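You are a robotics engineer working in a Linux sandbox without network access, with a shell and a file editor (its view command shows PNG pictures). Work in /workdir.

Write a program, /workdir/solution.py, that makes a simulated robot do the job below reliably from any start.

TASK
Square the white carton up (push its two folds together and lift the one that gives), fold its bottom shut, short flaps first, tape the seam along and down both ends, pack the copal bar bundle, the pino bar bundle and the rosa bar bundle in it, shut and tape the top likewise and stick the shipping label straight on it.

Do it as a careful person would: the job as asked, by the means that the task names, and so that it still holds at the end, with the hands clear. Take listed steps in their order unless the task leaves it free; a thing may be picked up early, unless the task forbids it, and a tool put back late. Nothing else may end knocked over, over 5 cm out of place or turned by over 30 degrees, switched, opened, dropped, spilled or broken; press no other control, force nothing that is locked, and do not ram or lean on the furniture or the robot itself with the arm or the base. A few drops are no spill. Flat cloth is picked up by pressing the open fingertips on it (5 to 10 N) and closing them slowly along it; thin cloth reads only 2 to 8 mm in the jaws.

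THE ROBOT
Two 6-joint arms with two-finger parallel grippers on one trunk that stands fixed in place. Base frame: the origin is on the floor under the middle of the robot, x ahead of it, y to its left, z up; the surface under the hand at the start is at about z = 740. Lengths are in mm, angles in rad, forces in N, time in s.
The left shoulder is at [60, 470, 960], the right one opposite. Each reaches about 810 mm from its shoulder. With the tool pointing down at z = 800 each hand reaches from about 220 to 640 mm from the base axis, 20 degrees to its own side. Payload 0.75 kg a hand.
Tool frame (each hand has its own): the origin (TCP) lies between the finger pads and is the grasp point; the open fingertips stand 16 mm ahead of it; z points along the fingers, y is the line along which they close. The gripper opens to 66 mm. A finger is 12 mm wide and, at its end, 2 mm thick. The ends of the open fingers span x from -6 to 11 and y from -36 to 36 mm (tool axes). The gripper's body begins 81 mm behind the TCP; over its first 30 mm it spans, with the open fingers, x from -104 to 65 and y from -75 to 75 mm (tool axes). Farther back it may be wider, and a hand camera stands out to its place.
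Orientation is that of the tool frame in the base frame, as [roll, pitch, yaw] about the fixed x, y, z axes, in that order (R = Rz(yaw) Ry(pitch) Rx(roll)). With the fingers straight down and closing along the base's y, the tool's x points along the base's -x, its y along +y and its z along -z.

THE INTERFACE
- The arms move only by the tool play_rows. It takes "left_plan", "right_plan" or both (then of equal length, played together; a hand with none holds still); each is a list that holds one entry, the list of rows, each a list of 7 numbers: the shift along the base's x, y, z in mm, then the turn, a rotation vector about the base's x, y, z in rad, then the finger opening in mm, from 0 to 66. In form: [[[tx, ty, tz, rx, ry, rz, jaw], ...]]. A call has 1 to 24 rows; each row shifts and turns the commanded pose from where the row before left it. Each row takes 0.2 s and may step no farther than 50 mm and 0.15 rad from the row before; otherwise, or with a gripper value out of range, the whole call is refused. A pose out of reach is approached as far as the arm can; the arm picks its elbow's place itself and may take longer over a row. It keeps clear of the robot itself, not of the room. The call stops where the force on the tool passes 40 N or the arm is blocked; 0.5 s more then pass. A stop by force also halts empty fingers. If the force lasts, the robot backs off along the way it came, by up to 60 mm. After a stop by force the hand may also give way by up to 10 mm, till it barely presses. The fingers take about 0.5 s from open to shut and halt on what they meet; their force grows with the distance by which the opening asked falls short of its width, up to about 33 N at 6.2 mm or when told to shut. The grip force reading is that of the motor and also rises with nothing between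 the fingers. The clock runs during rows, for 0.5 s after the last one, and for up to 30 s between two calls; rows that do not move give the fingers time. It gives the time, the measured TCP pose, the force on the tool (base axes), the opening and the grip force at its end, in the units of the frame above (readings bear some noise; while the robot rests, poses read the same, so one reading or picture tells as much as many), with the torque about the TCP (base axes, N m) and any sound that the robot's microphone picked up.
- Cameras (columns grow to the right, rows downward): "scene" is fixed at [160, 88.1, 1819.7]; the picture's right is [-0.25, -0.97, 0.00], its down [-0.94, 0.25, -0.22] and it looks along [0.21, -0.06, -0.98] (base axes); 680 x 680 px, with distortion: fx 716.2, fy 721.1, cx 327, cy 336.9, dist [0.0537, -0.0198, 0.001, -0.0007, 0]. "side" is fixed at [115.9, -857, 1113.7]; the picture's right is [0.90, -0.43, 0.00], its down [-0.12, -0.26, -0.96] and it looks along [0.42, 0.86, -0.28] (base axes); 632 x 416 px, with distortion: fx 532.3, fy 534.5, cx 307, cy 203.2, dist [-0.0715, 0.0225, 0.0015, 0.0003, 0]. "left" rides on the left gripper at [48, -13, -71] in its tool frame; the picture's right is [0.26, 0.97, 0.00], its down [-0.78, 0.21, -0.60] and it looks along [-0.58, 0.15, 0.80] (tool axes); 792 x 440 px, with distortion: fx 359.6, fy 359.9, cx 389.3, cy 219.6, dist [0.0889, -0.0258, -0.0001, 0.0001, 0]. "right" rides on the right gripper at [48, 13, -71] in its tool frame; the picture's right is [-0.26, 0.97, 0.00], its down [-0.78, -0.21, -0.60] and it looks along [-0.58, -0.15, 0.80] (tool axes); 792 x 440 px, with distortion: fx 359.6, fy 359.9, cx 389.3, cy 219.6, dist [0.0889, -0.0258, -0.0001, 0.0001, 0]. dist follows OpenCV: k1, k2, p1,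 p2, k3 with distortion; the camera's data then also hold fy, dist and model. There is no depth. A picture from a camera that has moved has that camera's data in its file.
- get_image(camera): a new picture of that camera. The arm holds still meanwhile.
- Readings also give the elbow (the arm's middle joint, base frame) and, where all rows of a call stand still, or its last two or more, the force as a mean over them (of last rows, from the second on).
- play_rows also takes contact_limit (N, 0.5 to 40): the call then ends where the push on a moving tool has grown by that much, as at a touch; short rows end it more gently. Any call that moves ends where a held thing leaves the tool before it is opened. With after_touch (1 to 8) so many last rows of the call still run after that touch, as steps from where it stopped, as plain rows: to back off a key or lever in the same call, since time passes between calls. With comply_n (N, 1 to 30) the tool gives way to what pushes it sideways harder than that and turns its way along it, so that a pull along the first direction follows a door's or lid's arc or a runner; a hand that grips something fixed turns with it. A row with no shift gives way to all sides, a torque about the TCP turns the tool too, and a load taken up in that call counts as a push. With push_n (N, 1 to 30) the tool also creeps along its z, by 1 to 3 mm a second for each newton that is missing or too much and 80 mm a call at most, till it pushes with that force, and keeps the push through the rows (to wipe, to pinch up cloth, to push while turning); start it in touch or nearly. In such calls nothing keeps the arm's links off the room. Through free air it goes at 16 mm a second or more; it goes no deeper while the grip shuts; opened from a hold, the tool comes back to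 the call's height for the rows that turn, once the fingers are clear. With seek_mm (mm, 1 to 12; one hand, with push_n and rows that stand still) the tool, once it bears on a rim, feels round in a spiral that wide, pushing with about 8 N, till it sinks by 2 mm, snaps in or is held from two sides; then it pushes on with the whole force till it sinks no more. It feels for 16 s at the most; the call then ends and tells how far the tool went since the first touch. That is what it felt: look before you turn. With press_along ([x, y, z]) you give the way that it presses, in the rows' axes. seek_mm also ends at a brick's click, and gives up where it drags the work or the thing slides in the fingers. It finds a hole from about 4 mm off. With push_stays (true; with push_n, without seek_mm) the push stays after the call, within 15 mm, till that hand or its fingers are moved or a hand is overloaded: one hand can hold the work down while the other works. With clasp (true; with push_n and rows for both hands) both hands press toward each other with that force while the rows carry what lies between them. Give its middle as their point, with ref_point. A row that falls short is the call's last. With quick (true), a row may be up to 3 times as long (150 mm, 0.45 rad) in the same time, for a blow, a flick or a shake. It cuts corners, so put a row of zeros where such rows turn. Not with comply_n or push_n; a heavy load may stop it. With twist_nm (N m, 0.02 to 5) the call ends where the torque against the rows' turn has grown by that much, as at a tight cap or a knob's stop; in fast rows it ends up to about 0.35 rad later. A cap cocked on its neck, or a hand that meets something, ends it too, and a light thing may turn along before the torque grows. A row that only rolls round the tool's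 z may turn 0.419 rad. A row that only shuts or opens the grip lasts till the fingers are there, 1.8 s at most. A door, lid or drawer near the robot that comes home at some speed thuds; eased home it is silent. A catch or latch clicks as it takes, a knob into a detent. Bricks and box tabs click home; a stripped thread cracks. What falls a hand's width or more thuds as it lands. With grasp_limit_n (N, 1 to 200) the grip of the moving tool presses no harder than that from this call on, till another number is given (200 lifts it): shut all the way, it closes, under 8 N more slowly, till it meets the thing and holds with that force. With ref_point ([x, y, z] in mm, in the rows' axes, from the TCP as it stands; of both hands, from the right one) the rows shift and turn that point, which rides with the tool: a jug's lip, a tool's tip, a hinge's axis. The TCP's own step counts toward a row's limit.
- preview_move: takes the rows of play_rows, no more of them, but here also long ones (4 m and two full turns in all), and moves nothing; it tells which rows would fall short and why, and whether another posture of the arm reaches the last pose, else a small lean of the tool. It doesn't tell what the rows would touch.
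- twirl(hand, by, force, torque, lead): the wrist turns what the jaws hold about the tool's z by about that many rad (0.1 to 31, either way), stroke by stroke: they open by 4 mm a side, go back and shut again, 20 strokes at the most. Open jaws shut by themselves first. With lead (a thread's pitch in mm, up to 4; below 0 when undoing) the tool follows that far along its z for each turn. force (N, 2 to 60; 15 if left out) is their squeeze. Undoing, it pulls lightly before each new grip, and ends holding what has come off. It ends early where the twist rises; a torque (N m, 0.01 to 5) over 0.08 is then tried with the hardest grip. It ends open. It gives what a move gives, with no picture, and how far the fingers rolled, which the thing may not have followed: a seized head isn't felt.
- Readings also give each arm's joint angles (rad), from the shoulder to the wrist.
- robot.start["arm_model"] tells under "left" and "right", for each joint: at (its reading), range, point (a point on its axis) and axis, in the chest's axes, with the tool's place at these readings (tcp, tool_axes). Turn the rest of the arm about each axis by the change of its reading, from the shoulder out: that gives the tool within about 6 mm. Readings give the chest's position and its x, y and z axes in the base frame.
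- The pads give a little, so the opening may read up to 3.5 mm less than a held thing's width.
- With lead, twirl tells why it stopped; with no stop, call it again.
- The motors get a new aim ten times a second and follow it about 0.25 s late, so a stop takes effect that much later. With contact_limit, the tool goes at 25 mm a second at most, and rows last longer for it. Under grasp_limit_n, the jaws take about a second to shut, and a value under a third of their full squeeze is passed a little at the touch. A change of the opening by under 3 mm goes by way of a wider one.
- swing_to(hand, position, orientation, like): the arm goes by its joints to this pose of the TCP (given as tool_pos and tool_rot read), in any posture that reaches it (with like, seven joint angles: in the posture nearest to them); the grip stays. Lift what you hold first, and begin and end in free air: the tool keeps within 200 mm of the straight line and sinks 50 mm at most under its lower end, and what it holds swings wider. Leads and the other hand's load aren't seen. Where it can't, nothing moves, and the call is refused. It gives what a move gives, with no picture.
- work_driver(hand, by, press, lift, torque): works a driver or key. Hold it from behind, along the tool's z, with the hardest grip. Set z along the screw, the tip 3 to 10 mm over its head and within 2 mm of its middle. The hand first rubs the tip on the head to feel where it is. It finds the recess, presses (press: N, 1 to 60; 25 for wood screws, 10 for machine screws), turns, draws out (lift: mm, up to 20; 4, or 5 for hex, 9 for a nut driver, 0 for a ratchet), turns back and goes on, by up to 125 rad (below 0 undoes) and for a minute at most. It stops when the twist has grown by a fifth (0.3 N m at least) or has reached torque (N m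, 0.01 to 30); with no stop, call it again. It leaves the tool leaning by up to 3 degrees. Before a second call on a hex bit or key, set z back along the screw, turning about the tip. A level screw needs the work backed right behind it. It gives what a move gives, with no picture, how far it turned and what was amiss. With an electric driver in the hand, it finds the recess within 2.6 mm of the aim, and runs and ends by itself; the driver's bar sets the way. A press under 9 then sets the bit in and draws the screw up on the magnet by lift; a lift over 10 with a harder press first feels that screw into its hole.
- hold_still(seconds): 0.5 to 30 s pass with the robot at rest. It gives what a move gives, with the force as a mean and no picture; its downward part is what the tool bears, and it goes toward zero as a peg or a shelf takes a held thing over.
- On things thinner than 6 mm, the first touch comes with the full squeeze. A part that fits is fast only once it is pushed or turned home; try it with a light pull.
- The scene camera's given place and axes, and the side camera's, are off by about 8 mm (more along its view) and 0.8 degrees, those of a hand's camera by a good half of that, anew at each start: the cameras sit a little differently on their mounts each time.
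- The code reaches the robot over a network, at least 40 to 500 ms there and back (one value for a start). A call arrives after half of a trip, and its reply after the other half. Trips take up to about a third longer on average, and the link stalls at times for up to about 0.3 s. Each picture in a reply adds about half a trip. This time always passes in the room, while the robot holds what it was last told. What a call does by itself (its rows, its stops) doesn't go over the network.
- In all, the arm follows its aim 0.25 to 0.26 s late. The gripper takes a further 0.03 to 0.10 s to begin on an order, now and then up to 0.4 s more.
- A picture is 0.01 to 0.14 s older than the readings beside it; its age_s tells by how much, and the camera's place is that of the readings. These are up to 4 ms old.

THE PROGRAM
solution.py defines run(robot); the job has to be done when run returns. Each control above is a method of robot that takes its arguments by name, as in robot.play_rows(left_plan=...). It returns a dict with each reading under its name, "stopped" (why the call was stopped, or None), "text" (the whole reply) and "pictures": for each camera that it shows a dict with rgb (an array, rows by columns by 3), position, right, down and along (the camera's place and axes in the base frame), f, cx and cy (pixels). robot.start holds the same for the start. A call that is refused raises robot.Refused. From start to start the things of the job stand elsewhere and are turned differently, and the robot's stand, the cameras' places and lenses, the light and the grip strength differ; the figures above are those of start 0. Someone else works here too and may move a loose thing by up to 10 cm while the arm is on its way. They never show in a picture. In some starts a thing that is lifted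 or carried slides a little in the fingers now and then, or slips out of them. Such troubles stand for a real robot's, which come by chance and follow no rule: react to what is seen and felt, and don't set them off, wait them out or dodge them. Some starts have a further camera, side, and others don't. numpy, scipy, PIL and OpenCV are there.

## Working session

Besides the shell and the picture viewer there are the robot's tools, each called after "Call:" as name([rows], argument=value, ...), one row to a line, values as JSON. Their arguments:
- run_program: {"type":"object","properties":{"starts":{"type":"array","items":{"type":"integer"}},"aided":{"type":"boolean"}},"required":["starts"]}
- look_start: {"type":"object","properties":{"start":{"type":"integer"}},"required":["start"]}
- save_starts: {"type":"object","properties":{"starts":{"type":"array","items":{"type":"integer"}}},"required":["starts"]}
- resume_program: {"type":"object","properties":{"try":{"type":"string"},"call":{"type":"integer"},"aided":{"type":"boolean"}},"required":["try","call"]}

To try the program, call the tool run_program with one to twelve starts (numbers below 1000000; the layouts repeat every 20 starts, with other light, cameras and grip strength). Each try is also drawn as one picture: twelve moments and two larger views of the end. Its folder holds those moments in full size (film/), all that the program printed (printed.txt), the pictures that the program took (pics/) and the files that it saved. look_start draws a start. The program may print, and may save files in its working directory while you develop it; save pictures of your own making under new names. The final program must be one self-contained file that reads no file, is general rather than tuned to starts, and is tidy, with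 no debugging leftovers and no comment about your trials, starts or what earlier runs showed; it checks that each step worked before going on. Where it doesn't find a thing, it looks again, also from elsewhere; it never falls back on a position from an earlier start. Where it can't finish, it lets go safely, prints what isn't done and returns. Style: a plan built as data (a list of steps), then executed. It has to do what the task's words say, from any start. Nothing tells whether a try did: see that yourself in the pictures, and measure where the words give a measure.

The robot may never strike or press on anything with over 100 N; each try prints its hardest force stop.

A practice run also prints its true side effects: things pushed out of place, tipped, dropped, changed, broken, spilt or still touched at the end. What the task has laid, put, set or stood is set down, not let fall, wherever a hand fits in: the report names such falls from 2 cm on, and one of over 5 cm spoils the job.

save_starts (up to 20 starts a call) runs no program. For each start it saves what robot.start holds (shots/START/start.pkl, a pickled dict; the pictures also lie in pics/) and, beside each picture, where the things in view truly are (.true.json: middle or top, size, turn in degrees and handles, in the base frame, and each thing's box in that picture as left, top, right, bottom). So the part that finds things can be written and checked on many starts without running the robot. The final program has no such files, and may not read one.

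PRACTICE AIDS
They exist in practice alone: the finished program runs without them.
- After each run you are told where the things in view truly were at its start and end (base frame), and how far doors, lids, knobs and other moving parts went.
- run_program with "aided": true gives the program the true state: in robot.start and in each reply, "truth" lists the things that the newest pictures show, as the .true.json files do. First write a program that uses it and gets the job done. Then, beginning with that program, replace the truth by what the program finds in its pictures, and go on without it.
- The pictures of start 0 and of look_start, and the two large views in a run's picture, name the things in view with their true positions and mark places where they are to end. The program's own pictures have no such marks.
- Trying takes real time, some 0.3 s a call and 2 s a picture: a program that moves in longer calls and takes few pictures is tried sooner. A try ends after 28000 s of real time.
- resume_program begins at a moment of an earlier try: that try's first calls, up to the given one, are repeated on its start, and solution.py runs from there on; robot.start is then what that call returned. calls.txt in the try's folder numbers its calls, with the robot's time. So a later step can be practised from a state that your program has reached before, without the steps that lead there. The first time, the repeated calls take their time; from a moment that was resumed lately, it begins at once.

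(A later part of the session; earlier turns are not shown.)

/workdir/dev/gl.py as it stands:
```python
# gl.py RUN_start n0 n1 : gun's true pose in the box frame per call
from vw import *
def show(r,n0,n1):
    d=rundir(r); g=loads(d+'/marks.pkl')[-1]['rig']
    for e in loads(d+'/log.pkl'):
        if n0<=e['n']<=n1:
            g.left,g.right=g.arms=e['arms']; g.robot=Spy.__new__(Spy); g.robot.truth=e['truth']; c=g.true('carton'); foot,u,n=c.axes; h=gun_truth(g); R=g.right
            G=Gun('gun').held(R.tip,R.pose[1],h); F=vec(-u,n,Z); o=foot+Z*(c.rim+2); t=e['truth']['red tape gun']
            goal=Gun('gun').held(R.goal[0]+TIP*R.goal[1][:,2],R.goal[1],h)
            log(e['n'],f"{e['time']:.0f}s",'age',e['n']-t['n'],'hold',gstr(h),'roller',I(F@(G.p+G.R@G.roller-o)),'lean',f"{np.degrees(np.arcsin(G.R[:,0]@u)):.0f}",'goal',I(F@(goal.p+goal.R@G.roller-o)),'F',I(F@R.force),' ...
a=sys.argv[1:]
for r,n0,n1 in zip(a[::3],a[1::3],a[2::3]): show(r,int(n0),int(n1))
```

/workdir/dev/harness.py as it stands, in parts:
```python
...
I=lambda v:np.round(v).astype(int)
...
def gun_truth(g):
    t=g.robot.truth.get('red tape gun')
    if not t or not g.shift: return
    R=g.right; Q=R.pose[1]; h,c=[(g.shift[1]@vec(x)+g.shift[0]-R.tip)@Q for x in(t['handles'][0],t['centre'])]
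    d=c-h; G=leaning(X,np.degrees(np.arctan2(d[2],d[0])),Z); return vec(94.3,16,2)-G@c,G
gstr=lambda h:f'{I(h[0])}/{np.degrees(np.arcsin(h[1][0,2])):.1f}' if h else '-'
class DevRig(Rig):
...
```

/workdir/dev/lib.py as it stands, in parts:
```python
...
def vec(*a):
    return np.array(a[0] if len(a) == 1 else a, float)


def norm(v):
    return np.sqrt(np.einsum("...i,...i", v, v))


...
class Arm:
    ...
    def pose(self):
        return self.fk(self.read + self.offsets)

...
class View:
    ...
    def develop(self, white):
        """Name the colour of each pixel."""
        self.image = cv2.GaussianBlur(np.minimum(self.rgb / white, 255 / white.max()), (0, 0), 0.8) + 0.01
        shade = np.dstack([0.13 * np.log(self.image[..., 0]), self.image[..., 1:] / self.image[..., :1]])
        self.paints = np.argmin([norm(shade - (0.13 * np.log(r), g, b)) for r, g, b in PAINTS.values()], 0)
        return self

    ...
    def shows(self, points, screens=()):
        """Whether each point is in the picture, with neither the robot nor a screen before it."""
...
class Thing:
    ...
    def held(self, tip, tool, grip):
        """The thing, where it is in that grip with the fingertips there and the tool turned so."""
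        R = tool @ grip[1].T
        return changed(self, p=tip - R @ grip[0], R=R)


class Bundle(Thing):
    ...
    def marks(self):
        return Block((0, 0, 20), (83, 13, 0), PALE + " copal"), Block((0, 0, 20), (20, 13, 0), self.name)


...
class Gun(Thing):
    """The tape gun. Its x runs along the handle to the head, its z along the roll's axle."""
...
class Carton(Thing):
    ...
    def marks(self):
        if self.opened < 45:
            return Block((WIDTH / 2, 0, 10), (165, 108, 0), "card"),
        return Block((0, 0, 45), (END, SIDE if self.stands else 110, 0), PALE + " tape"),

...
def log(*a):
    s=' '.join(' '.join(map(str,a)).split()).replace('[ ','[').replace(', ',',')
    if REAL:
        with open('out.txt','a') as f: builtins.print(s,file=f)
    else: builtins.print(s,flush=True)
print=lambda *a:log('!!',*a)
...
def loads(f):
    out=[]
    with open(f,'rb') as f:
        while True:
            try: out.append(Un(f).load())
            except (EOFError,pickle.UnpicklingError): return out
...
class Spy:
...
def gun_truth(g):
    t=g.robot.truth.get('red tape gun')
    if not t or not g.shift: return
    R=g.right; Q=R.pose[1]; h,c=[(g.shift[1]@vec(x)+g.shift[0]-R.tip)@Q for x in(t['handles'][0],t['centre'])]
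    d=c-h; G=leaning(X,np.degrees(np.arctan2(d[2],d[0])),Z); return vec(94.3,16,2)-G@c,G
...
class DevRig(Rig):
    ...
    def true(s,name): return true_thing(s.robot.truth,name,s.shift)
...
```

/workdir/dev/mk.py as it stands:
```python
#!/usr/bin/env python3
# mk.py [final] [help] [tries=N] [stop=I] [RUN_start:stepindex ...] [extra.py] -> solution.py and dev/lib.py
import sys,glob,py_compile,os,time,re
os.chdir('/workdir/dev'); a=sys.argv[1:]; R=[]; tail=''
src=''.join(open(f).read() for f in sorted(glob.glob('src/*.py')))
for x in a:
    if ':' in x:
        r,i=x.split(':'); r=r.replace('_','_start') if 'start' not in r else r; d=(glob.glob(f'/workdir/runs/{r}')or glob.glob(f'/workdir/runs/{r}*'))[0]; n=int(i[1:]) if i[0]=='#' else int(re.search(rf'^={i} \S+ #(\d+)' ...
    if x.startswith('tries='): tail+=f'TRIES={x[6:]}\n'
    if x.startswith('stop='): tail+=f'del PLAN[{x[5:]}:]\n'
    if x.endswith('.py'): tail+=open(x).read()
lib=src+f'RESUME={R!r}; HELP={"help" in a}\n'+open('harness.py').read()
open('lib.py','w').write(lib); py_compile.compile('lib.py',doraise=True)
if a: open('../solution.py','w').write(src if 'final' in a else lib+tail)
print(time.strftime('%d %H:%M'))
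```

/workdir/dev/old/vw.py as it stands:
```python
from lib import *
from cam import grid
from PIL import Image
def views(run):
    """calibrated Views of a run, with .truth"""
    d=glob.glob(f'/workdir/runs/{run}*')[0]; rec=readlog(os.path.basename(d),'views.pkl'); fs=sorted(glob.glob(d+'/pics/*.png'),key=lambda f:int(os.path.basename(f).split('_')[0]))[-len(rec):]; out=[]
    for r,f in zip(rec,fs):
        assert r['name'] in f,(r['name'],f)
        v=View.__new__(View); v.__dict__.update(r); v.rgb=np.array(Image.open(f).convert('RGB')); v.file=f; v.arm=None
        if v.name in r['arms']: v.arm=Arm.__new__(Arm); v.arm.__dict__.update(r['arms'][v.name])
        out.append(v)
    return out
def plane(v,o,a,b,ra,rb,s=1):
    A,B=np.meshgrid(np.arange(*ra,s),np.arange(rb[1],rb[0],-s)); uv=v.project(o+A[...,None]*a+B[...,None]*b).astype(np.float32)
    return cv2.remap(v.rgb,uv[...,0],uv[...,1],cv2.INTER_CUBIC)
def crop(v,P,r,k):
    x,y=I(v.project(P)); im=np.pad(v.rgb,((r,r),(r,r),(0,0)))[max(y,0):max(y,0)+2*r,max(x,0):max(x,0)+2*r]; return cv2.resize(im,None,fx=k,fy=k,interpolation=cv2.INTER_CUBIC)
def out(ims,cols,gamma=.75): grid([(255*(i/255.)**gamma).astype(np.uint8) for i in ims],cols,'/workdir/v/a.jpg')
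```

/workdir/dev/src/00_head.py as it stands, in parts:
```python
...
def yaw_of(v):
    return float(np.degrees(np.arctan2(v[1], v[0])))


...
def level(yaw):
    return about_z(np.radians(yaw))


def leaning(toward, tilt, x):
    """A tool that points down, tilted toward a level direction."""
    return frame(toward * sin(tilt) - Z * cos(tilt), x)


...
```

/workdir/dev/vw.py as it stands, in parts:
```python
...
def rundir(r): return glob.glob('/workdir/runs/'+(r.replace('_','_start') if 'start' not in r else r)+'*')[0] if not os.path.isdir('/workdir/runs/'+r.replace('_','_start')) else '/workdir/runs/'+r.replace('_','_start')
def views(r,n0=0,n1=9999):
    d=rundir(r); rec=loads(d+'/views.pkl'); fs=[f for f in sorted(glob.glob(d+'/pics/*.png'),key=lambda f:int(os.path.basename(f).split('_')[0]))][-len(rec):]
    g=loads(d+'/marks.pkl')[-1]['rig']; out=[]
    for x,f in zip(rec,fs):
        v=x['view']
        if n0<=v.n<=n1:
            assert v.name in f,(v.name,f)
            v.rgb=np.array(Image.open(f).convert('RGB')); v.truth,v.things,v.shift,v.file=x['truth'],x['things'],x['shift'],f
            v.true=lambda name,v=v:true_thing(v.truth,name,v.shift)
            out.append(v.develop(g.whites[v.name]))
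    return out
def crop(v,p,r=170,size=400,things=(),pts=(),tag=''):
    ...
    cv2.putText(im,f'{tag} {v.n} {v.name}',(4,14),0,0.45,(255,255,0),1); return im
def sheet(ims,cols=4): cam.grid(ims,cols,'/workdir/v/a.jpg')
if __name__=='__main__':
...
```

```bash
cd /workdir/dev; ls old old/v1; grep -n "def x_tape" -A62 old/aid.py | cut -c1-260
```

```text
old:
aid.py
ba.py
ba2.py
e1.py
e10.py
e11.py
e12.py
e13.py
e14.py
e2.py
e3.py
e4.py
e5.py
e6.py
e7.py
e8.py
e9.py
lib.py
loc.py
mk.sh
off.py
res.py
src_v2
sv.py
t1.py
t2.py
t3.py
t4.py
t5.py
t6.py
t7.py
t8.py
v1
vw.py
xlib.py

old/v1:
aid.py
dry.py
e20.py
e21.py
e23.py
e27.py
e28.py
e30.py
e31.py
e32.py
e33.py
e35.py
e37.py
e38.py
e39.py
e40.py
e41.py
e42.py
e43.py
e44.py
e45.py
e46.py
e47.py
e48.py
e49.py
e50.py
e51.py
e57.py
e58.py
harness.py
lib.py
src
132:def x_tape(g,job,H):
133-    L,R=g.arms; x_gun(g,job); o,u,n=true_stand(g); T=-u; do=Stroke(g,o,T,H)
134-    g.travel({R:do.W(-150,30,5)}); g.go({R:[stay(2)],L:[Way(push=-Z*22)]}); gun_fix(g)
135-    do((-134,-42,-25),speed=100,say=False); do((-108,-42,-25,7),(-108,-10,-25,7,3),(-106,8,-25,6,3),(-103,16,-24,4,2),(-96,16,-22,3,0),(-92,11,-20,2,-6),speed=30)
136-    do((-50,11,-12,3,-6)); assert R.width<22.6
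137-    P=o+n*54+T*20+Z*(H+5); Q=leaning(heading(yaw_of(u)-60),48,-Z)
138-    g.go({L:[Way(by=Z*25),Way(tip=P+Z*25,R=Q,jaw=0),Way(tip=P+Z*2),Way(tip=P,push=-Z*20,rows=2)]},speed=90)
139-    do((20,11,-12,2,-6),(90,11,30,2,-6),speed=50)
140-    do((112,10,45,2,-4),(122,6,50,1,-4),(125,0,52,0,-2),speed=25); do((113,-2,54,-7),speed=25); do((113,-34,54,-7,-2),speed=25)
141-    if not do((114,-40,35,-4),(116,-40,22,-4)): do((150,-40,20),(185,60,5),speed=80)
142-    do((160,-30,10),(170,50,5),speed=100,say=False); x_ungun(g,job)
143-def x_spread(g,H=98):
144-    L,R=g.arms; o,u,n=true_stand(g)
145-    def build(a,opt):
146-        t,w,r=opt; d=n*a.side; Q=leaning(turn(Z,w)@-d,t,-Z)@turn(Z,r)
147-        def F(th,f=0,up=0,gap=6):
148-            m=d*cos(th)-Z*sin(th); return Way(tip=o+d*66.8+Z*(H+up)+48*(Z*cos(th)+d*sin(th))-gap*m,R=Q,jaw=0,push=m*f)
149-        return [F(0,0,70,26),F(0,0,0,26),F(0,0,0,14),F(20,4,0,9)]+[F(t,7) for t in(40,55,70,85,98)]+[F(80,3),F(60,0,0,15),F(60,0,90,15)]
150-    W={a:build(a,choose('spread',lambda o,e:room({a:build(a,o)},(),(),e),mixes((30,40,48),(0,25,-25,50,75),(180,90,-90) if a is R else(0,90,-90)))) for a in g.arms}; log('both',room(W))
151-    g.travel({a:W[a][0] for a in W}); g.go({a:W[a][1:9]+[stay(8)] for a in W},speed=80); g.carton(L,R); g.go({a:W[a][9:] for a in W}); g.carton()
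152-def x_pack(g,name,side,to=None):
153-    L,R=g.arms; o,u,n=true_stand(g); t=g.robot.truth[name+' bar bundle']; c=vec(t['centre']); b=heading(t['yaw']+90)
154-    if to: o,u,n=vec(*to[:2],TABLE),heading(to[2]),heading(to[2]+90)
155-    others=g.blocks(name+' bar bundle')
156-    walls=[Block(o+u*s*106.8+Z*80,frame(Z,u),(2,66,80)) for s in(1,-1)]+[Block(o+n*s*66.8+Z*49,frame(Z,u),(106,2,49)) for s in(1,-1)]
157-    def build(opt):
158-        lean,off,sg=opt; Q=leaning(X,lean,-X); p=vec(off,0,1); A=frame(Z,b*sg); B=turn(u,13*side)@frame(Z,u); P=o+n*41*side+Z*(21+3*abs(side))
159-        return [Way(tip=c+A@p+Z*100,R=A@Q,jaw=50),Way(tip=c+A@p),Way(tip=c+A@p+Z*195,jaw=34)],[Way(tip=o+n*22*side+B@p+Z*205,R=B@Q,jaw=34),Way(tip=P+B@p+Z*25-n*side*2),Way(tip=P+B@p)]
160-    A,B=build(opt:=choose('pack',lambda o,e:min(room({L:build(o)[0]},others,(),e),room({L:build(o)[1]},(),walls,e)),mixes((10,20,28),(0,20,-20),(1,-1)),3))
161-    for w in A[2:]+B: w.jaw=None
162-    g.travel({L:A[0]}); g.go({L:[A[1],stay(2),stay(4,jaw=0)]},speed=100); g.go({L:A[2:]}); g.carton(L,tag=L.width); g.call('hold_still',seconds=.5); g.look('left')
163-    if to: x_shift(g,R,vec(101,0,140),Y,to,lift=0); g.travel({R:Way(*parked(R))}); o,u,n=true_stand(g); B=build(opt)[1]; B[0].jaw=None
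164-    L.cargo=np.c_[(c+np.outer(np.linspace(-75,75,6),b)-A[1].tip)@A[0].R+Z*TIP,[20]*6]; g.travel({L:B[0]}); L.cargo=L.cargo[:0]; g.go({L:B[1:]+[stay()]},speed=100); g.carton(L); g.look('left')
165-    g.go({L:[stay(4,jaw=38),Way(by=-L.goal[1][:,2]*25),B[0]]},speed=100); t=g.robot.truth[name+' bar bundle']; log(name,I((vec(t['centre'])-o)@frame(Z,u)),t['yaw']+90-yaw_of(u),t['tilt'])
166-def assume(*a): pass
167-def x_flip(g,ends):
168-    L,R=g.arms; c0,u0,n=true_stand(g); y0=yaw_of(u0); C=vec(list(itertools.product((-108,108),(-50,113),(-68.6,68.6))))
169-    leaf=Block(vec(637,-126,740),frame(Z,heading(4)),(96,210,20)),Block(vec(637,-126,740),frame(Z,heading(4)),(65,210,130)),Block(vec(637,-126,740),frame(Z,heading(4)),(30,210,265)),Block(vec(475,-481,740),frame(Z,heading(-12)),(153,62,58))
170-    def build(o):
171-        (x1,y1,w1),e,side=o; w1=y0+w1
172-        def at(t,back=0,lift=0,dip=0,**k):
173-            u=heading(y0+(w1-y0)*t); B=turn(u,-90+180*side*t)@frame(Z,u); c=c0+(vec(x1,y1,0)-c0)*t; c[2]=TABLE-(C@B[2]).min()+lift
174-            Q0=frame(vec(-cos(e-dip),sin(e-dip),0),Y)
175-            return Way(tip=c+B@(vec(86+back,93,66.8*side)),R=B@Q0,**k)
176-        return [at(0,50,80,jaw=26),at(0,45),at(0,25),at(0,push=-u0*4)]+[at(t,lift=2+4*t,dip=np.clip(t-.8,0,1)*75) for t in np.arange(1,21)/20]+[at(1,dip=15),at(1,35,10,15,jaw=26),at(1,45,70,35)]
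177-    W=build(choose('flip',lambda o,e:room({R:build(o)},leaf,(),e),mixes(ends,(26,32),(-1,1))))
178-    P=c0+Z*168; Q=leaning(heading(-70),35,-Z)
179-    g.travel({L:Way(tip=P+Z*30,R=Q,jaw=0),R:W[0]}); g.go({L:[Way(tip=P+Z*2),Way(tip=P-Z*2,push=-Z*20,rows=3)],R:W[1:2]})
180-    g.go({R:W[2:4]+[stay(),stay(3,jaw=0)]},speed=30); g.carton(L,R); g.look('right')
181-    g.go({L:[Way(by=Z*30),Way(by=Z*80+Y*160)]})
182-    for i,j in((4,25),): g.go({R:W[i:j]}); g.carton(R)
183-    return [stay(3,jaw=16),Way(by=Z*30+u0*8),Way(by=Z*70+u0*10,R=W[-1].R)]
184-def x_try(g,lo,ro,f,h,to=None):
185-    L,R=g.arms; o,u,n=true_stand(g)
186-    def at(a,gap,f=0,up=0,o=o,u=u):
187-        tilt,sg,jaw=lo if a is L else ro; d=u*a.side; Q=leaning(d,tilt,Z*sg)
188-        return Way(tip=o+Z*(h+up)-d*(108.6+gap)-Q[:,0]*(11 if sg>0 else -6),R=Q,jaw=jaw,push=d*f)
189-    g.travel({a:at(a,35,0,85) for a in g.arms}); g.go({a:[at(a,10)] for a in g.arms}); g.go({a:[at(a,0,f),stay()] for a in g.arms},speed=15)
190-    g.go({a:[at(a,0,f,15),stay()] for a in g.arms},speed=25); c,uu,k=true_box(g); g.carton(L,R,tag=f'{lo}{ro} pitch{uu[2]*np.sign(uu@u)*57:.0f} d{(R.tip-L.tip)@u:.0f}')
191-    k=dict(o=vec(*to[:2],TABLE),u=heading(to[2])) if to else {}
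192-    g.go({a:[at(a,0,f,0,**k),at(a,12,**k),at(a,45,0,100,**k)] for a in g.arms},speed=80)
193-def x_shift(g,a,pt,x,to,first=None,lift=6):
194-    o,u,n=true_stand(g)
```

```bash
cd /workdir/dev; ./vw.py 060_44 247 251 060_45 265 269 060_46 242 246; python3 gl.py 060_44 229 236 060_45 245 252 060_46 223 230 | cut -c1-150
```

```text
229 438s age 0 hold [51 -6 -18]/48.2 roller [-103 2 20] lean -24 goal [-55 -1 13] F [0 0 -5] push [3 0 -6] w 21.7 | L [37 0 6] [-3 -2 13] [387 -152 -3
230 441s age 0 hold [49 -4 -19]/48.2 roller [-46 -1 12] lean -13 goal [-54 -1 11] F [-3 4 3] push [3 0 -6] w 21.7 | L [37 1 6] [-4 -2 12] [387 -152 -3
231 442s age 0 hold [49 -5 -19]/48.2 roller [-46 -1 12] lean -13 goal [-54 -1 11] F [-3 3 3] push [3 0 -6] w 21.7 | L [38 -1 36] [0 1 -1] [387 -152 -3
232 445s age 0 hold [49 -4 -19]/47.9 roller [-45 -2 12] lean -13 goal [-54 -3 11] F [-3 4 1] push [3 0 -6] w 21.7 | L [20 54 8] [3 0 16] [387 -152 -38
233 450s age 0 hold [45 -3 -21]/48.1 roller [121 -3 0] lean 47 goal [110 -2 -33] F [-4 -4 -6] push [-7 0 -2] w 21.7 | L [20 54 8] [2 0 17] [388 -152 -
234 454s age 0 hold [44 -1 -21]/48.4 roller [118 -1 -40] lean 52 goal [114 -3 -35] F [6 1 -1] push [-7 0 -2] w 22.0 | L [22 53 7] [3 1 17] [392 -152 -
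235 456s age 0 hold [47 -2 -20]/48.3 roller [126 -3 -41] lean 21 goal [118 -3 -40] F [6 5 -3] push [-4 0 0] w 22.0 | L [22 52 7] [2 0 17] [392 -151 -3
236 459s age 0 hold [47 -2 -21]/48.7 roller [182 0 53] lean 5 goal [182 -1 55] F [-1 -4 -8] push [0 0 0] w 22.0 | L [22 52 7] [2 1 16] [392 -151 -37] 
245 523s age 0 hold [45 -1 -13]/50.7 roller [-97 4 23] lean -24 goal [-49 1 12] F [-2 2 -4] push [3 0 -6] w 21.8 | L [42 3 6] [-4 -1 14] [373 -158 -35
246 526s age 0 hold [44 0 -14]/50.8 roller [-42 -1 13] lean -13 goal [-47 0 11] F [-4 3 0] push [3 0 -6] w 21.8 | L [42 3 6] [-3 -1 14] [373 -158 -35]
247 528s age 0 hold [44 0 -15]/50.8 roller [-43 -2 13] lean -13 goal [-49 0 11] F [-3 4 -1] push [3 0 -6] w 21.8 | L [41 1 34] [1 0 -2] [373 -157 -35]
248 531s age 0 hold [44 0 -14]/50.5 roller [-42 -3 13] lean -13 goal [-48 -1 11] F [-2 3 0] push [3 0 -6] w 21.8 | L [24 57 7] [1 0 16] [373 -156 -35]
249 536s age 0 hold [44 3 -18]/50.9 roller [126 -12 5] lean 47 goal [116 -9 -35] F [-3 -3 -5] push [-7 0 -2] w 21.8 | L [23 55 7] [0 1 17] [375 -154 -
250 540s age 0 hold [45 1 -19]/48.3 roller [124 -7 -11] lean 56 goal [128 -17 -32] F [11 1 10] push [-7 0 -2] w 21.8 | L [32 52 5] [1 0 16] [386 -156 
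251 542s age 0 hold [44 1 -17]/45.4 roller [124 -8 -2] lean 23 goal [130 -26 -38] F [6 6 16] push [-4 0 0] w 21.8 | L [32 52 5] [1 0 18] [386 -156 -33
252 545s age 0 hold [43 1 -17]/48.6 roller [194 -16 57] lean 5 goal [194 -15 54] F [0 -3 -8] push [0 0 0] w 21.8 | L [32 50 5] [1 2 17] [387 -154 -33]
223 441s age 0 hold [46 -2 -17]/48.1 roller [-98 2 20] lean -25 goal [-53 -1 11] F [-1 0 -6] push [3 0 -6] w 21.6 | L [36 -2 3] [-3 -1 11] [364 -144 -
224 444s age 0 hold [46 0 -17]/47.8 roller [-42 -2 13] lean -13 goal [-51 -3 11] F [-2 3 2] push [3 0 -6] w 21.6 | L [36 -2 3] [-3 -1 11] [364 -144 -4
225 445s age 0 hold [46 0 -17]/47.7 roller [-42 -2 13] lean -13 goal [-51 -3 11] F [-2 3 3] push [3 0 -6] w 21.6 | L [34 -3 31] [0 0 -2] [364 -144 -45
226 448s age 0 hold [46 0 -17]/47.7 roller [-42 -2 13] lean -13 goal [-51 -3 11] F [-2 3 2] push [3 0 -6] w 21.6 | L [17 54 4] [-4 -1 16] [364 -144 -4
227 453s age 0 hold [48 -2 -18]/48.3 roller [125 -2 6] lean 48 goal [112 0 -32] F [-4 -3 -5] push [-7 0 -2] w 21.6 | L [17 54 4] [4 -1 15] [364 -143 -
228 457s age 0 hold [49 -3 -18]/44.0 roller [124 -1 -9] lean 54 goal [121 -12 -29] F [10 -1 11] push [-7 0 -2] w 21.9 | L [23 55 4] [2 0 15] [370 -148
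229 459s age 0 hold [49 -1 -18]/43.3 roller [125 1 0] lean 22 goal [128 -13 -35] F [5 2 14] push [-4 0 0] w 21.9 | L [27 55 4] [2 0 16] [373 -151 -43]
230 462s age 0 hold [48 0 -17]/47.1 roller [194 2 58] lean 5 goal [191 3 56] F [-1 -4 -8] push [0 0 0] w 21.9 | L [27 55 4] [2 0 16] [373 -151 -43] k-
```

View /workdir/v/a.jpg

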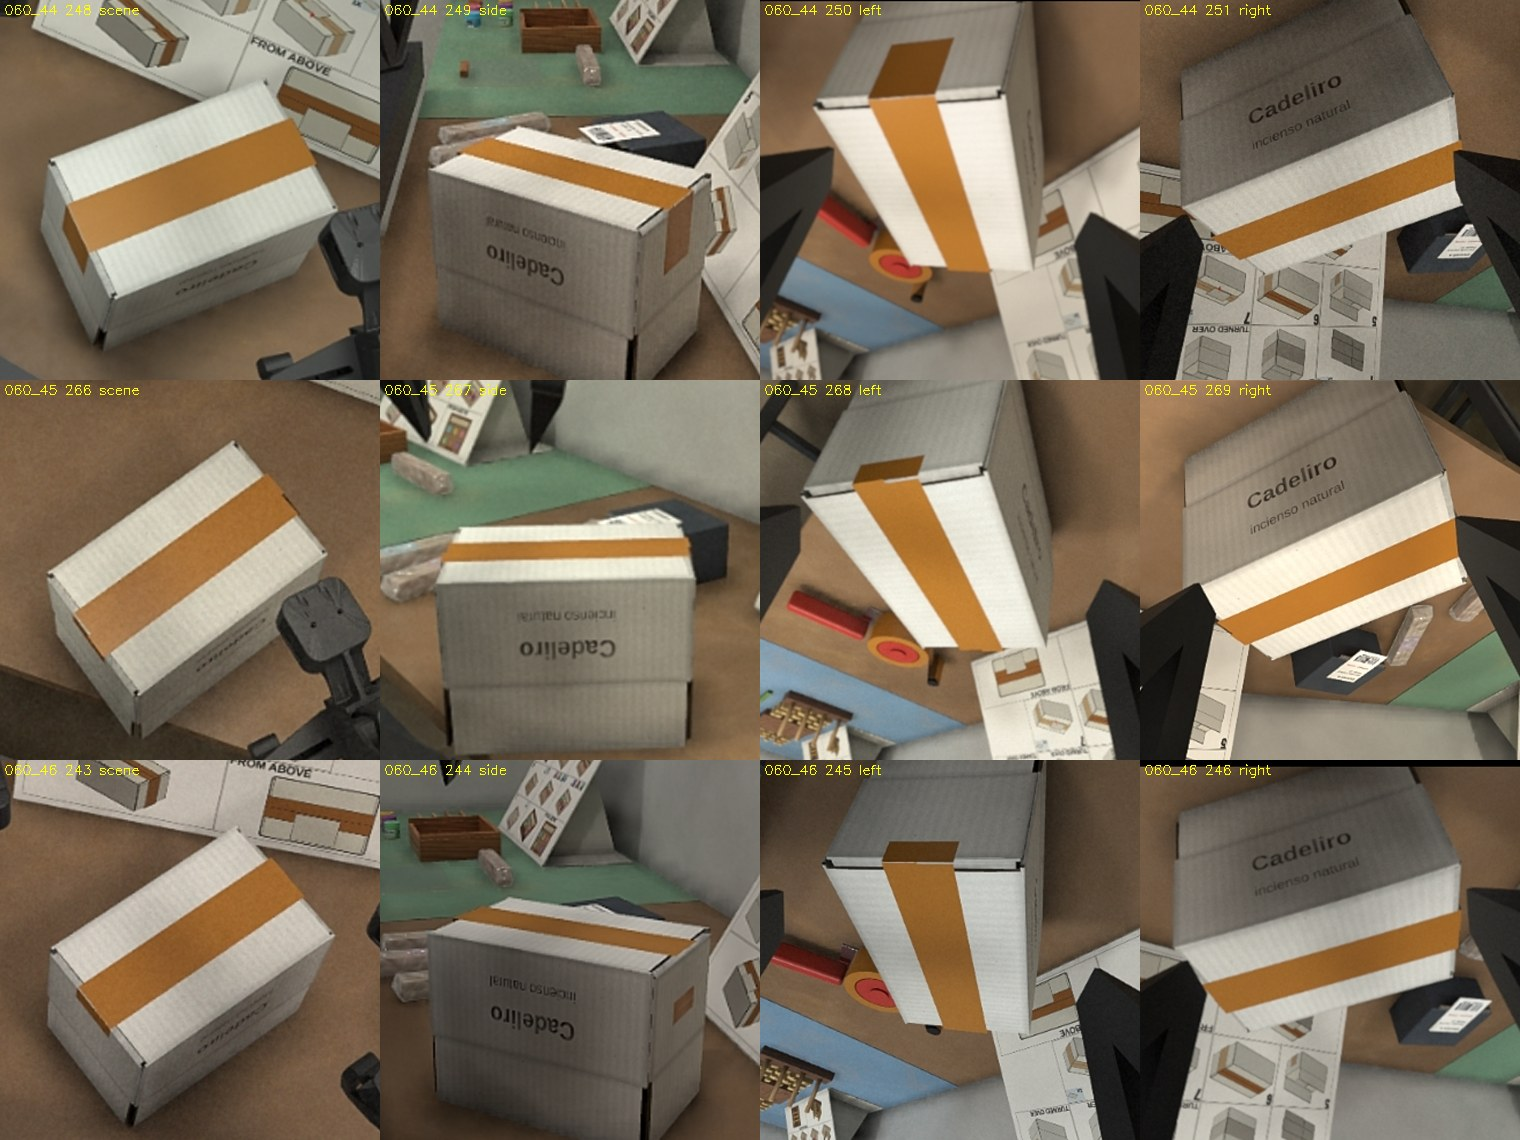

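```bash
cd /workdir/dev; cat > t1.py <<'E'
from vw import *
ims=[]
for r,n0,n1 in ('060_44',224,228),('060_46',218,222),('060_45',240,244):
    g=loads(rundir(r)+'/marks.pkl')[-1]['rig']; L=[e for e in loads(rundir(r)+'/log.pkl') if e['n']<=n1][-1]
    g.left,g.right=g.arms=L['arms']; g.robot=Spy.__new__(Spy)
    for v in views(r,n0,n1):
        if v.name=='left': continue
        g.robot.truth=v.truth; G=Gun('gun').held(g.right.tip,g.right.pose[1],gun_truth(g))
        ims.append(crop(v,G.p+G.R@vec(190,0,0),120,500,[G],tag=r))
sheet(ims,3)
E
python3 t1.py
```

```text
(no output)
```

View /workdir/v/a.jpg

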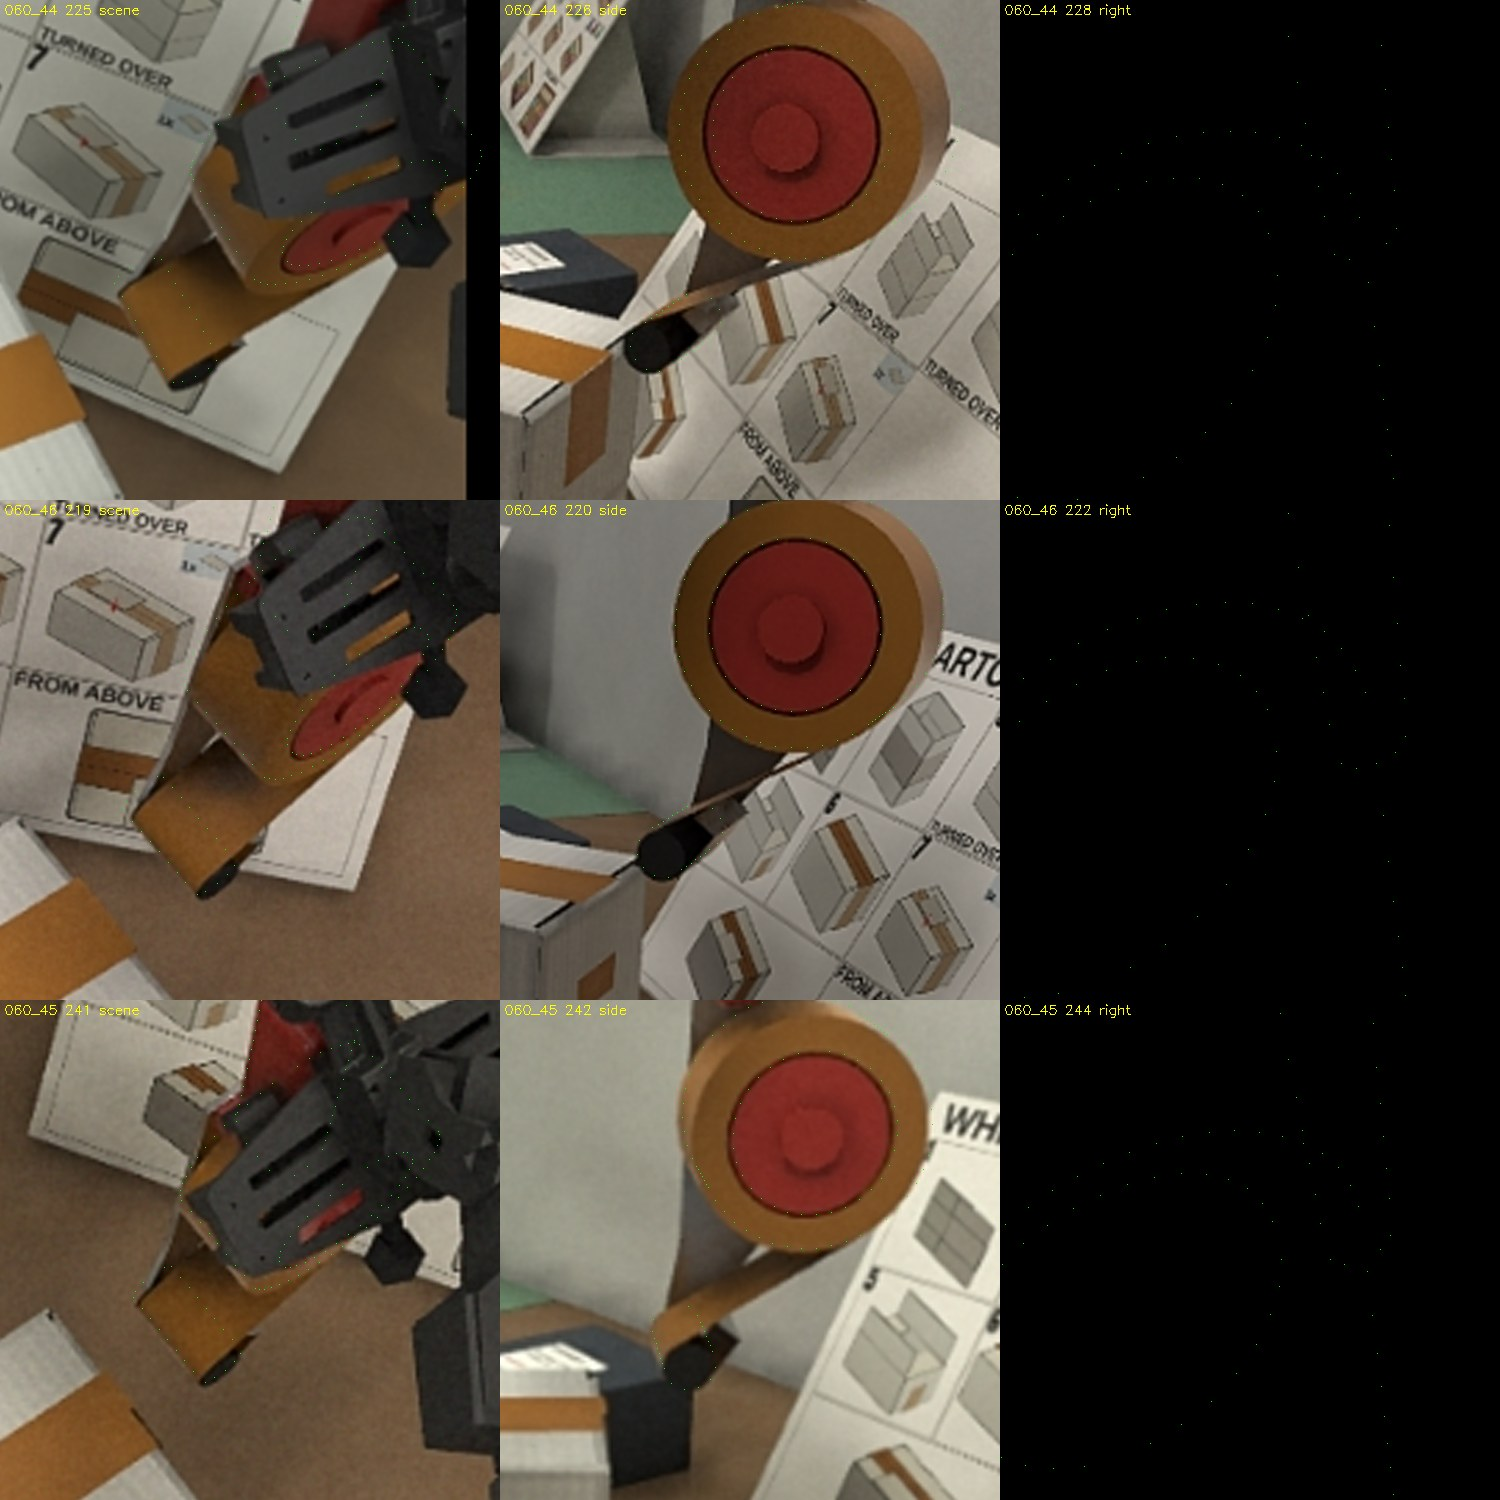

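```bash
cd /workdir/dev; cat src/00_head.py | sed -n 20,114p; python3 - <<'E'
import re
s=open('harness.py').read()
s=s.replace("G=leaning(X,np.degrees(np.arctan2(d[2],d[0])),Z); return","G=leaning(X,np.degrees(np.arctan2(d[2],d[0])),Z); G=level(9.63-yaw_of(G@d))@G; return")
s=s.replace("""gstr=lambda h:f'{I(h[0])}/{np.degrees(np.arcsin(h[1][0,2])):.1f}' if h else '-'""","""gstr=lambda h:f'{I(h[0])}/{np.degrees(np.arcsin(h[1][0,2])):.1f}/{np.degrees(np.arcsin(h[1][0,1])):.1f}' if h else '-'""")
open('harness.py','w').write(s)
E
./mk.py; python3 gl.py 060_44 224 224 060_44 229 236 060_45 240 252 060_46 218 230 | cut -c1-130 | grep -v "^23[12]\|^24[78]\|^22[56]"
```

```text
class Trouble(Exception):
    """A step did not have its effect."""


# ---------------------------------------------------------------- geometry

def vec(*a):
    return np.array(a[0] if len(a) == 1 else a, float)


def norm(v):
    return np.sqrt(np.einsum("...i,...i", v, v))


def largest(v):
    return functools.reduce(np.maximum, v.T).T


def unit(v):
    return vec(v) / norm(v)[..., None]


def sin(deg):
    return np.sin(np.radians(deg))


def cos(deg):
    return np.cos(np.radians(deg))


def heading(deg):
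    return vec(cos(deg), sin(deg), 0)


def yaw_of(v):
    return float(np.degrees(np.arctan2(v[1], v[0])))


def wrap(deg, period=360):
    return (deg + period / 2) % period - period / 2


def spin(rotvec):
    return cv2.Rodrigues(vec(rotvec))[0]


def rotvec(R):
    return Rotation.from_matrix(R).as_rotvec()


def turn(axis, deg):
    return spin(unit(axis) * np.radians(deg))


def frame(z, x):
    """The rotation with this z axis whose x axis lies nearest to x."""
    z = unit(z)
    x = unit(vec(x) - z * (z @ x))
    return np.stack([x, np.cross(z, x), z], 1)


def level(yaw):
    return about_z(np.radians(yaw))


def leaning(toward, tilt, x):
    """A tool that points down, tilted toward a level direction."""
    return frame(toward * sin(tilt) - Z * cos(tilt), x)


def fractions(count):
    return np.arange(1, count + 1) / count


def stride(a, b):
    """How far two poses lie apart, with a turn counted by the way that the wrist goes."""
    return max(norm(b[0] - a[0]), 220 * norm(rotvec(b[1] @ a[1].T)))


def changed(thing, **values):
    thing = copy.copy(thing)
    vars(thing).update(values)
    return thing


def about_y(a):
    c, s, o = np.cos(a), np.sin(a), 0 * a
    return vec([c, o, -s], [o, o + 1, o], [s, o, c]).T


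def about_z(a):
    c, s, o = np.cos(a), np.sin(a), 0 * a
    return vec([c, s, o], [-s, c, o], [o, o, o + 1]).T


23 03:10
224 431s age 0 hold [48 -4 -18]/48.4/-0.8 roller [-153 -4 33] lean 5 goal [-155 -5 33] F [2 -4 -6] push [0 0 0] w 21.7 | L [37 0 6
229 438s age 0 hold [50 -4 -18]/48.2/-1.9 roller [-107 2 17] lean -22 goal [-60 -1 10] F [0 0 -5] push [3 0 -6] w 21.7 | L [37 0 6
230 441s age 0 hold [48 -4 -19]/48.2/-0.6 roller [-47 -1 11] lean -12 goal [-55 -1 10] F [-3 4 3] push [3 0 -6] w 21.7 | L [37 1 6
233 450s age 0 hold [45 -2 -21]/48.1/-0.2 roller [121 -3 0] lean 47 goal [110 -2 -33] F [-4 -4 -6] push [-7 0 -2] w 21.7 | L [20 5
234 454s age 0 hold [45 -3 -21]/48.4/1.8 roller [121 -1 -43] lean 51 goal [117 -2 -38] F [6 1 -1] push [-7 0 -2] w 22.0 | L [22 53
235 456s age 0 hold [47 -4 -20]/48.3/2.6 roller [133 -2 -41] lean 18 goal [125 -3 -41] F [6 5 -3] push [-4 0 0] w 22.0 | L [22 52 
236 459s age 0 hold [48 -4 -21]/48.7/2.0 roller [187 0 54] lean 3 goal [187 0 56] F [-1 -4 -8] push [0 0 0] w 22.0 | L [22 52 7] [
240 514s age 0 hold [46 2 -14]/51.2/-0.7 roller [-148 13 30] lean 5 goal [-149 12 26] F [2 -2 -5] push [0 0 0] w 21.8 | L [42 3 5]
245 523s age 0 hold [44 1 -13]/50.6/-2.5 roller [-102 4 19] lean -22 goal [-54 1 8] F [-2 2 -4] push [3 0 -6] w 21.8 | L [42 3 6] 
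246 526s age 0 hold [43 2 -14]/50.8/-1.4 roller [-45 -1 11] lean -11 goal [-50 0 9] F [-4 3 0] push [3 0 -6] w 21.8 | L [42 3 6] [
249 536s age 0 hold [44 3 -18]/50.9/-0.8 roller [124 -12 6] lean 48 goal [115 -8 -34] F [-3 -3 -5] push [-7 0 -2] w 21.8 | L [23 5
250 540s age 0 hold [45 3 -19]/48.2/-2.6 roller [119 -7 -7] lean 58 goal [123 -18 -29] F [11 1 10] push [-7 0 -2] w 21.8 | L [32 5
251 542s age 0 hold [43 3 -17]/45.4/-2.3 roller [118 -8 -2] lean 25 goal [124 -26 -37] F [6 6 16] push [-4 0 0] w 21.8 | L [32 52 
252 545s age 0 hold [42 2 -17]/48.6/-1.0 roller [192 -16 57] lean 6 goal [191 -15 54] F [0 -3 -8] push [0 0 0] w 21.8 | L [32 50 5
218 434s age 0 hold [47 0 -17]/48.4/-1.3 roller [-151 3 31] lean 6 goal [-155 1 30] F [1 -3 -5] push [0 0 0] w 21.6 | L [36 -2 3] 
223 441s age 0 hold [46 0 -17]/48.1/-2.4 roller [-102 2 15] lean -22 goal [-58 -1 7] F [-1 0 -6] push [3 0 -6] w 21.6 | L [36 -2 3
224 444s age 0 hold [46 1 -17]/47.8/-0.9 roller [-44 -2 12] lean -12 goal [-53 -3 10] F [-2 3 2] push [3 0 -6] w 21.6 | L [36 -2 3
227 453s age 0 hold [48 -1 -18]/48.3/-0.3 roller [124 -2 6] lean 48 goal [111 -1 -31] F [-4 -3 -5] push [-7 0 -2] w 21.6 | L [17 5
228 457s age 0 hold [48 -1 -18]/43.9/-2.1 roller [120 -1 -6] lean 56 goal [117 -13 -26] F [10 -1 11] push [-7 0 -2] w 21.9 | L [23
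229 459s age 0 hold [48 0 -18]/43.2/-2.2 roller [120 1 0] lean 24 goal [122 -14 -34] F [5 2 14] push [-4 0 0] w 21.9 | L [27 55 4]
230 462s age 0 hold [48 0 -17]/47.1/0.7 roller [196 3 58] lean 4 goal [192 3 57] F [-1 -4 -8] push [0 0 0] w 21.9 | L [27 55 4] [2
```

```bash
cd /workdir/dev; cat > t1.py <<'E'
from vw import *
C=[]
for r in '060_44','060_45','060_46','060_41','060_42':
    for v in views(r):
        G=v.true('gun')
        if G is None or v.shift is None or G.tilt>5 or not v.arm: continue
        P=G.p+G.R@G.roller
        if v.shows(P[None])[0]: C.append((norm(P-v.p),crop(v,P+G.R@vec(-20,10,0),65,480,[G],tag=r)))
C.sort(key=lambda c:c[0]); print([int(c[0]) for c in C]); sheet([c[1] for c in C[:12:2]],3)
E
python3 t1.py; grep -h "tape gun" -A12 ../shots/0/pics/*scene.true.json 2>/dev/null | head -5; python3 -c "
from vw import *
print(loads(rundir('060_44')+'/log.pkl')[100]['truth']['red tape gun']); print(list(loads(rundir('060_44')+'/log.pkl')[-1]['truth']))"
```

```text
!! {'name': 'red tape gun','centre': [513.0,-256.0,1085.0],'size': [307.0,125.0,58.0],'yaw': -59.0,'tilt': 88,'foot_top_z': [926.0,1243.0],'handles': [[495.0,-240.0,1177.0]],'n': 168}
!! ['white carton','copal bar bundle','inside','pino bar bundle','rosa bar bundle','shipping label','left bottom flap','left wall','front bottom flap','left top flap','front top flap','back wall','back bottom flap','back top flap','label feeder','right bottom flap','right wall','right top flap','leaflet','red tape gun','clear sliding lid','canela bar bundle']bash:  9357 Killed                     python3 t1.py
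```

View /workdir/v/a.jpg

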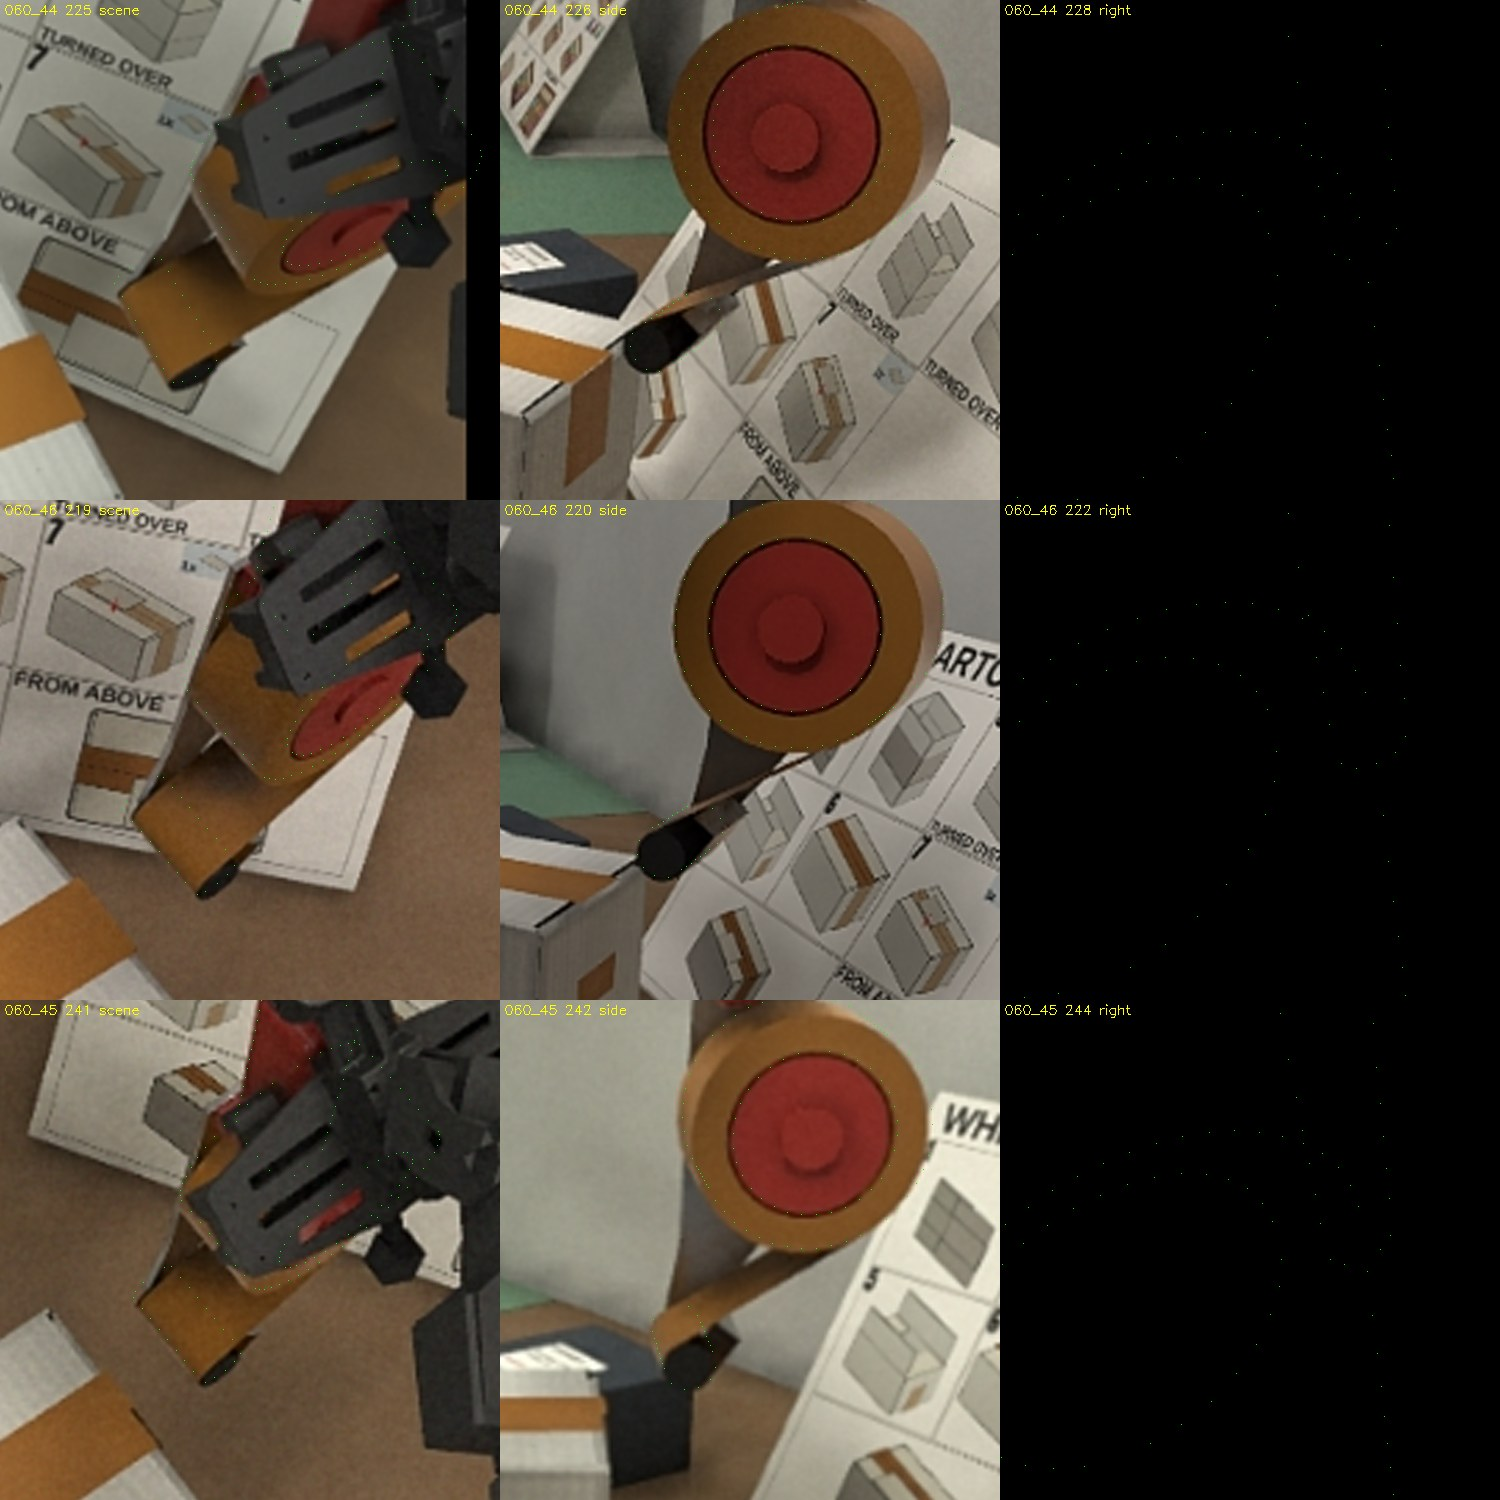

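```bash
cd /workdir/dev; python3 - <<'E'
s=open('vw.py').read()
s=s.replace("def views(r,n0=0,n1=9999):","def views(r,n0=0,n1=9999,dev=False):").replace("out.append(v.develop(g.whites[v.name]))\n    return out","v=copy.copy(v); del x['view'].rgb\n            yield v.develop(g.whites[v.name]) if dev else v")
s=s.replace("def sheet(ims,cols=4): cam","def sheet(ims,cols=4): cam")
open('vw.py','w').write(s)
E
rm ../v/a.jpg; sed -i 's/C\[:12:2\]\],3/C[:12:4]],3/' t1.py; python3 t1.py
```

```text
Traceback (most recent call last):
  File "/workdir/dev/t1.py", line 8, in <module>
    if v.shows(P[None])[0]: C.append((norm(P-v.p),crop(v,P+G.R@vec(-20,10,0),65,480,[G],tag=r)))
       ~~~~~~~^^^^^^^^^
  File "/workdir/dev/lib.py", line 357, in shows
    row, column = self.pixels(points).astype(int)
                  ~~~~~~~~~~~^^^^^^^^
  File "/workdir/dev/lib.py", line 344, in pixels
    return np.clip(self.project(points), 0, vec(self.rgb.shape[1::-1]) - 1).T[::-1]
                                                ^^^^^^^^
AttributeError: 'View' object has no attribute 'rgb'
```

View /workdir/v/a.jpg

```text
The path /workdir/v/a.jpg does not exist. Please provide a valid path.
```

```bash
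cd /workdir/dev; sed -i "s/v=copy.copy(v); del x\['view'\].rgb/x['view']=None/" vw.py; python3 t1.py
```

```text
!! [375,507,519,548,567,588,608,646,647,652,658,659,673,673,674,674,711,714,717,719,720,724,728,748,749,775,785,786,788,789,804,806,808,811,813,813,815,815,816,816,817,817,817,818,820,820,822,823,824,825,826,829,830,831,831,832,832,832,833,834,834,835,836,836,839,840,841,842,842,843,845,847,847,849,855,856,857,861,864,878,879,883]
```

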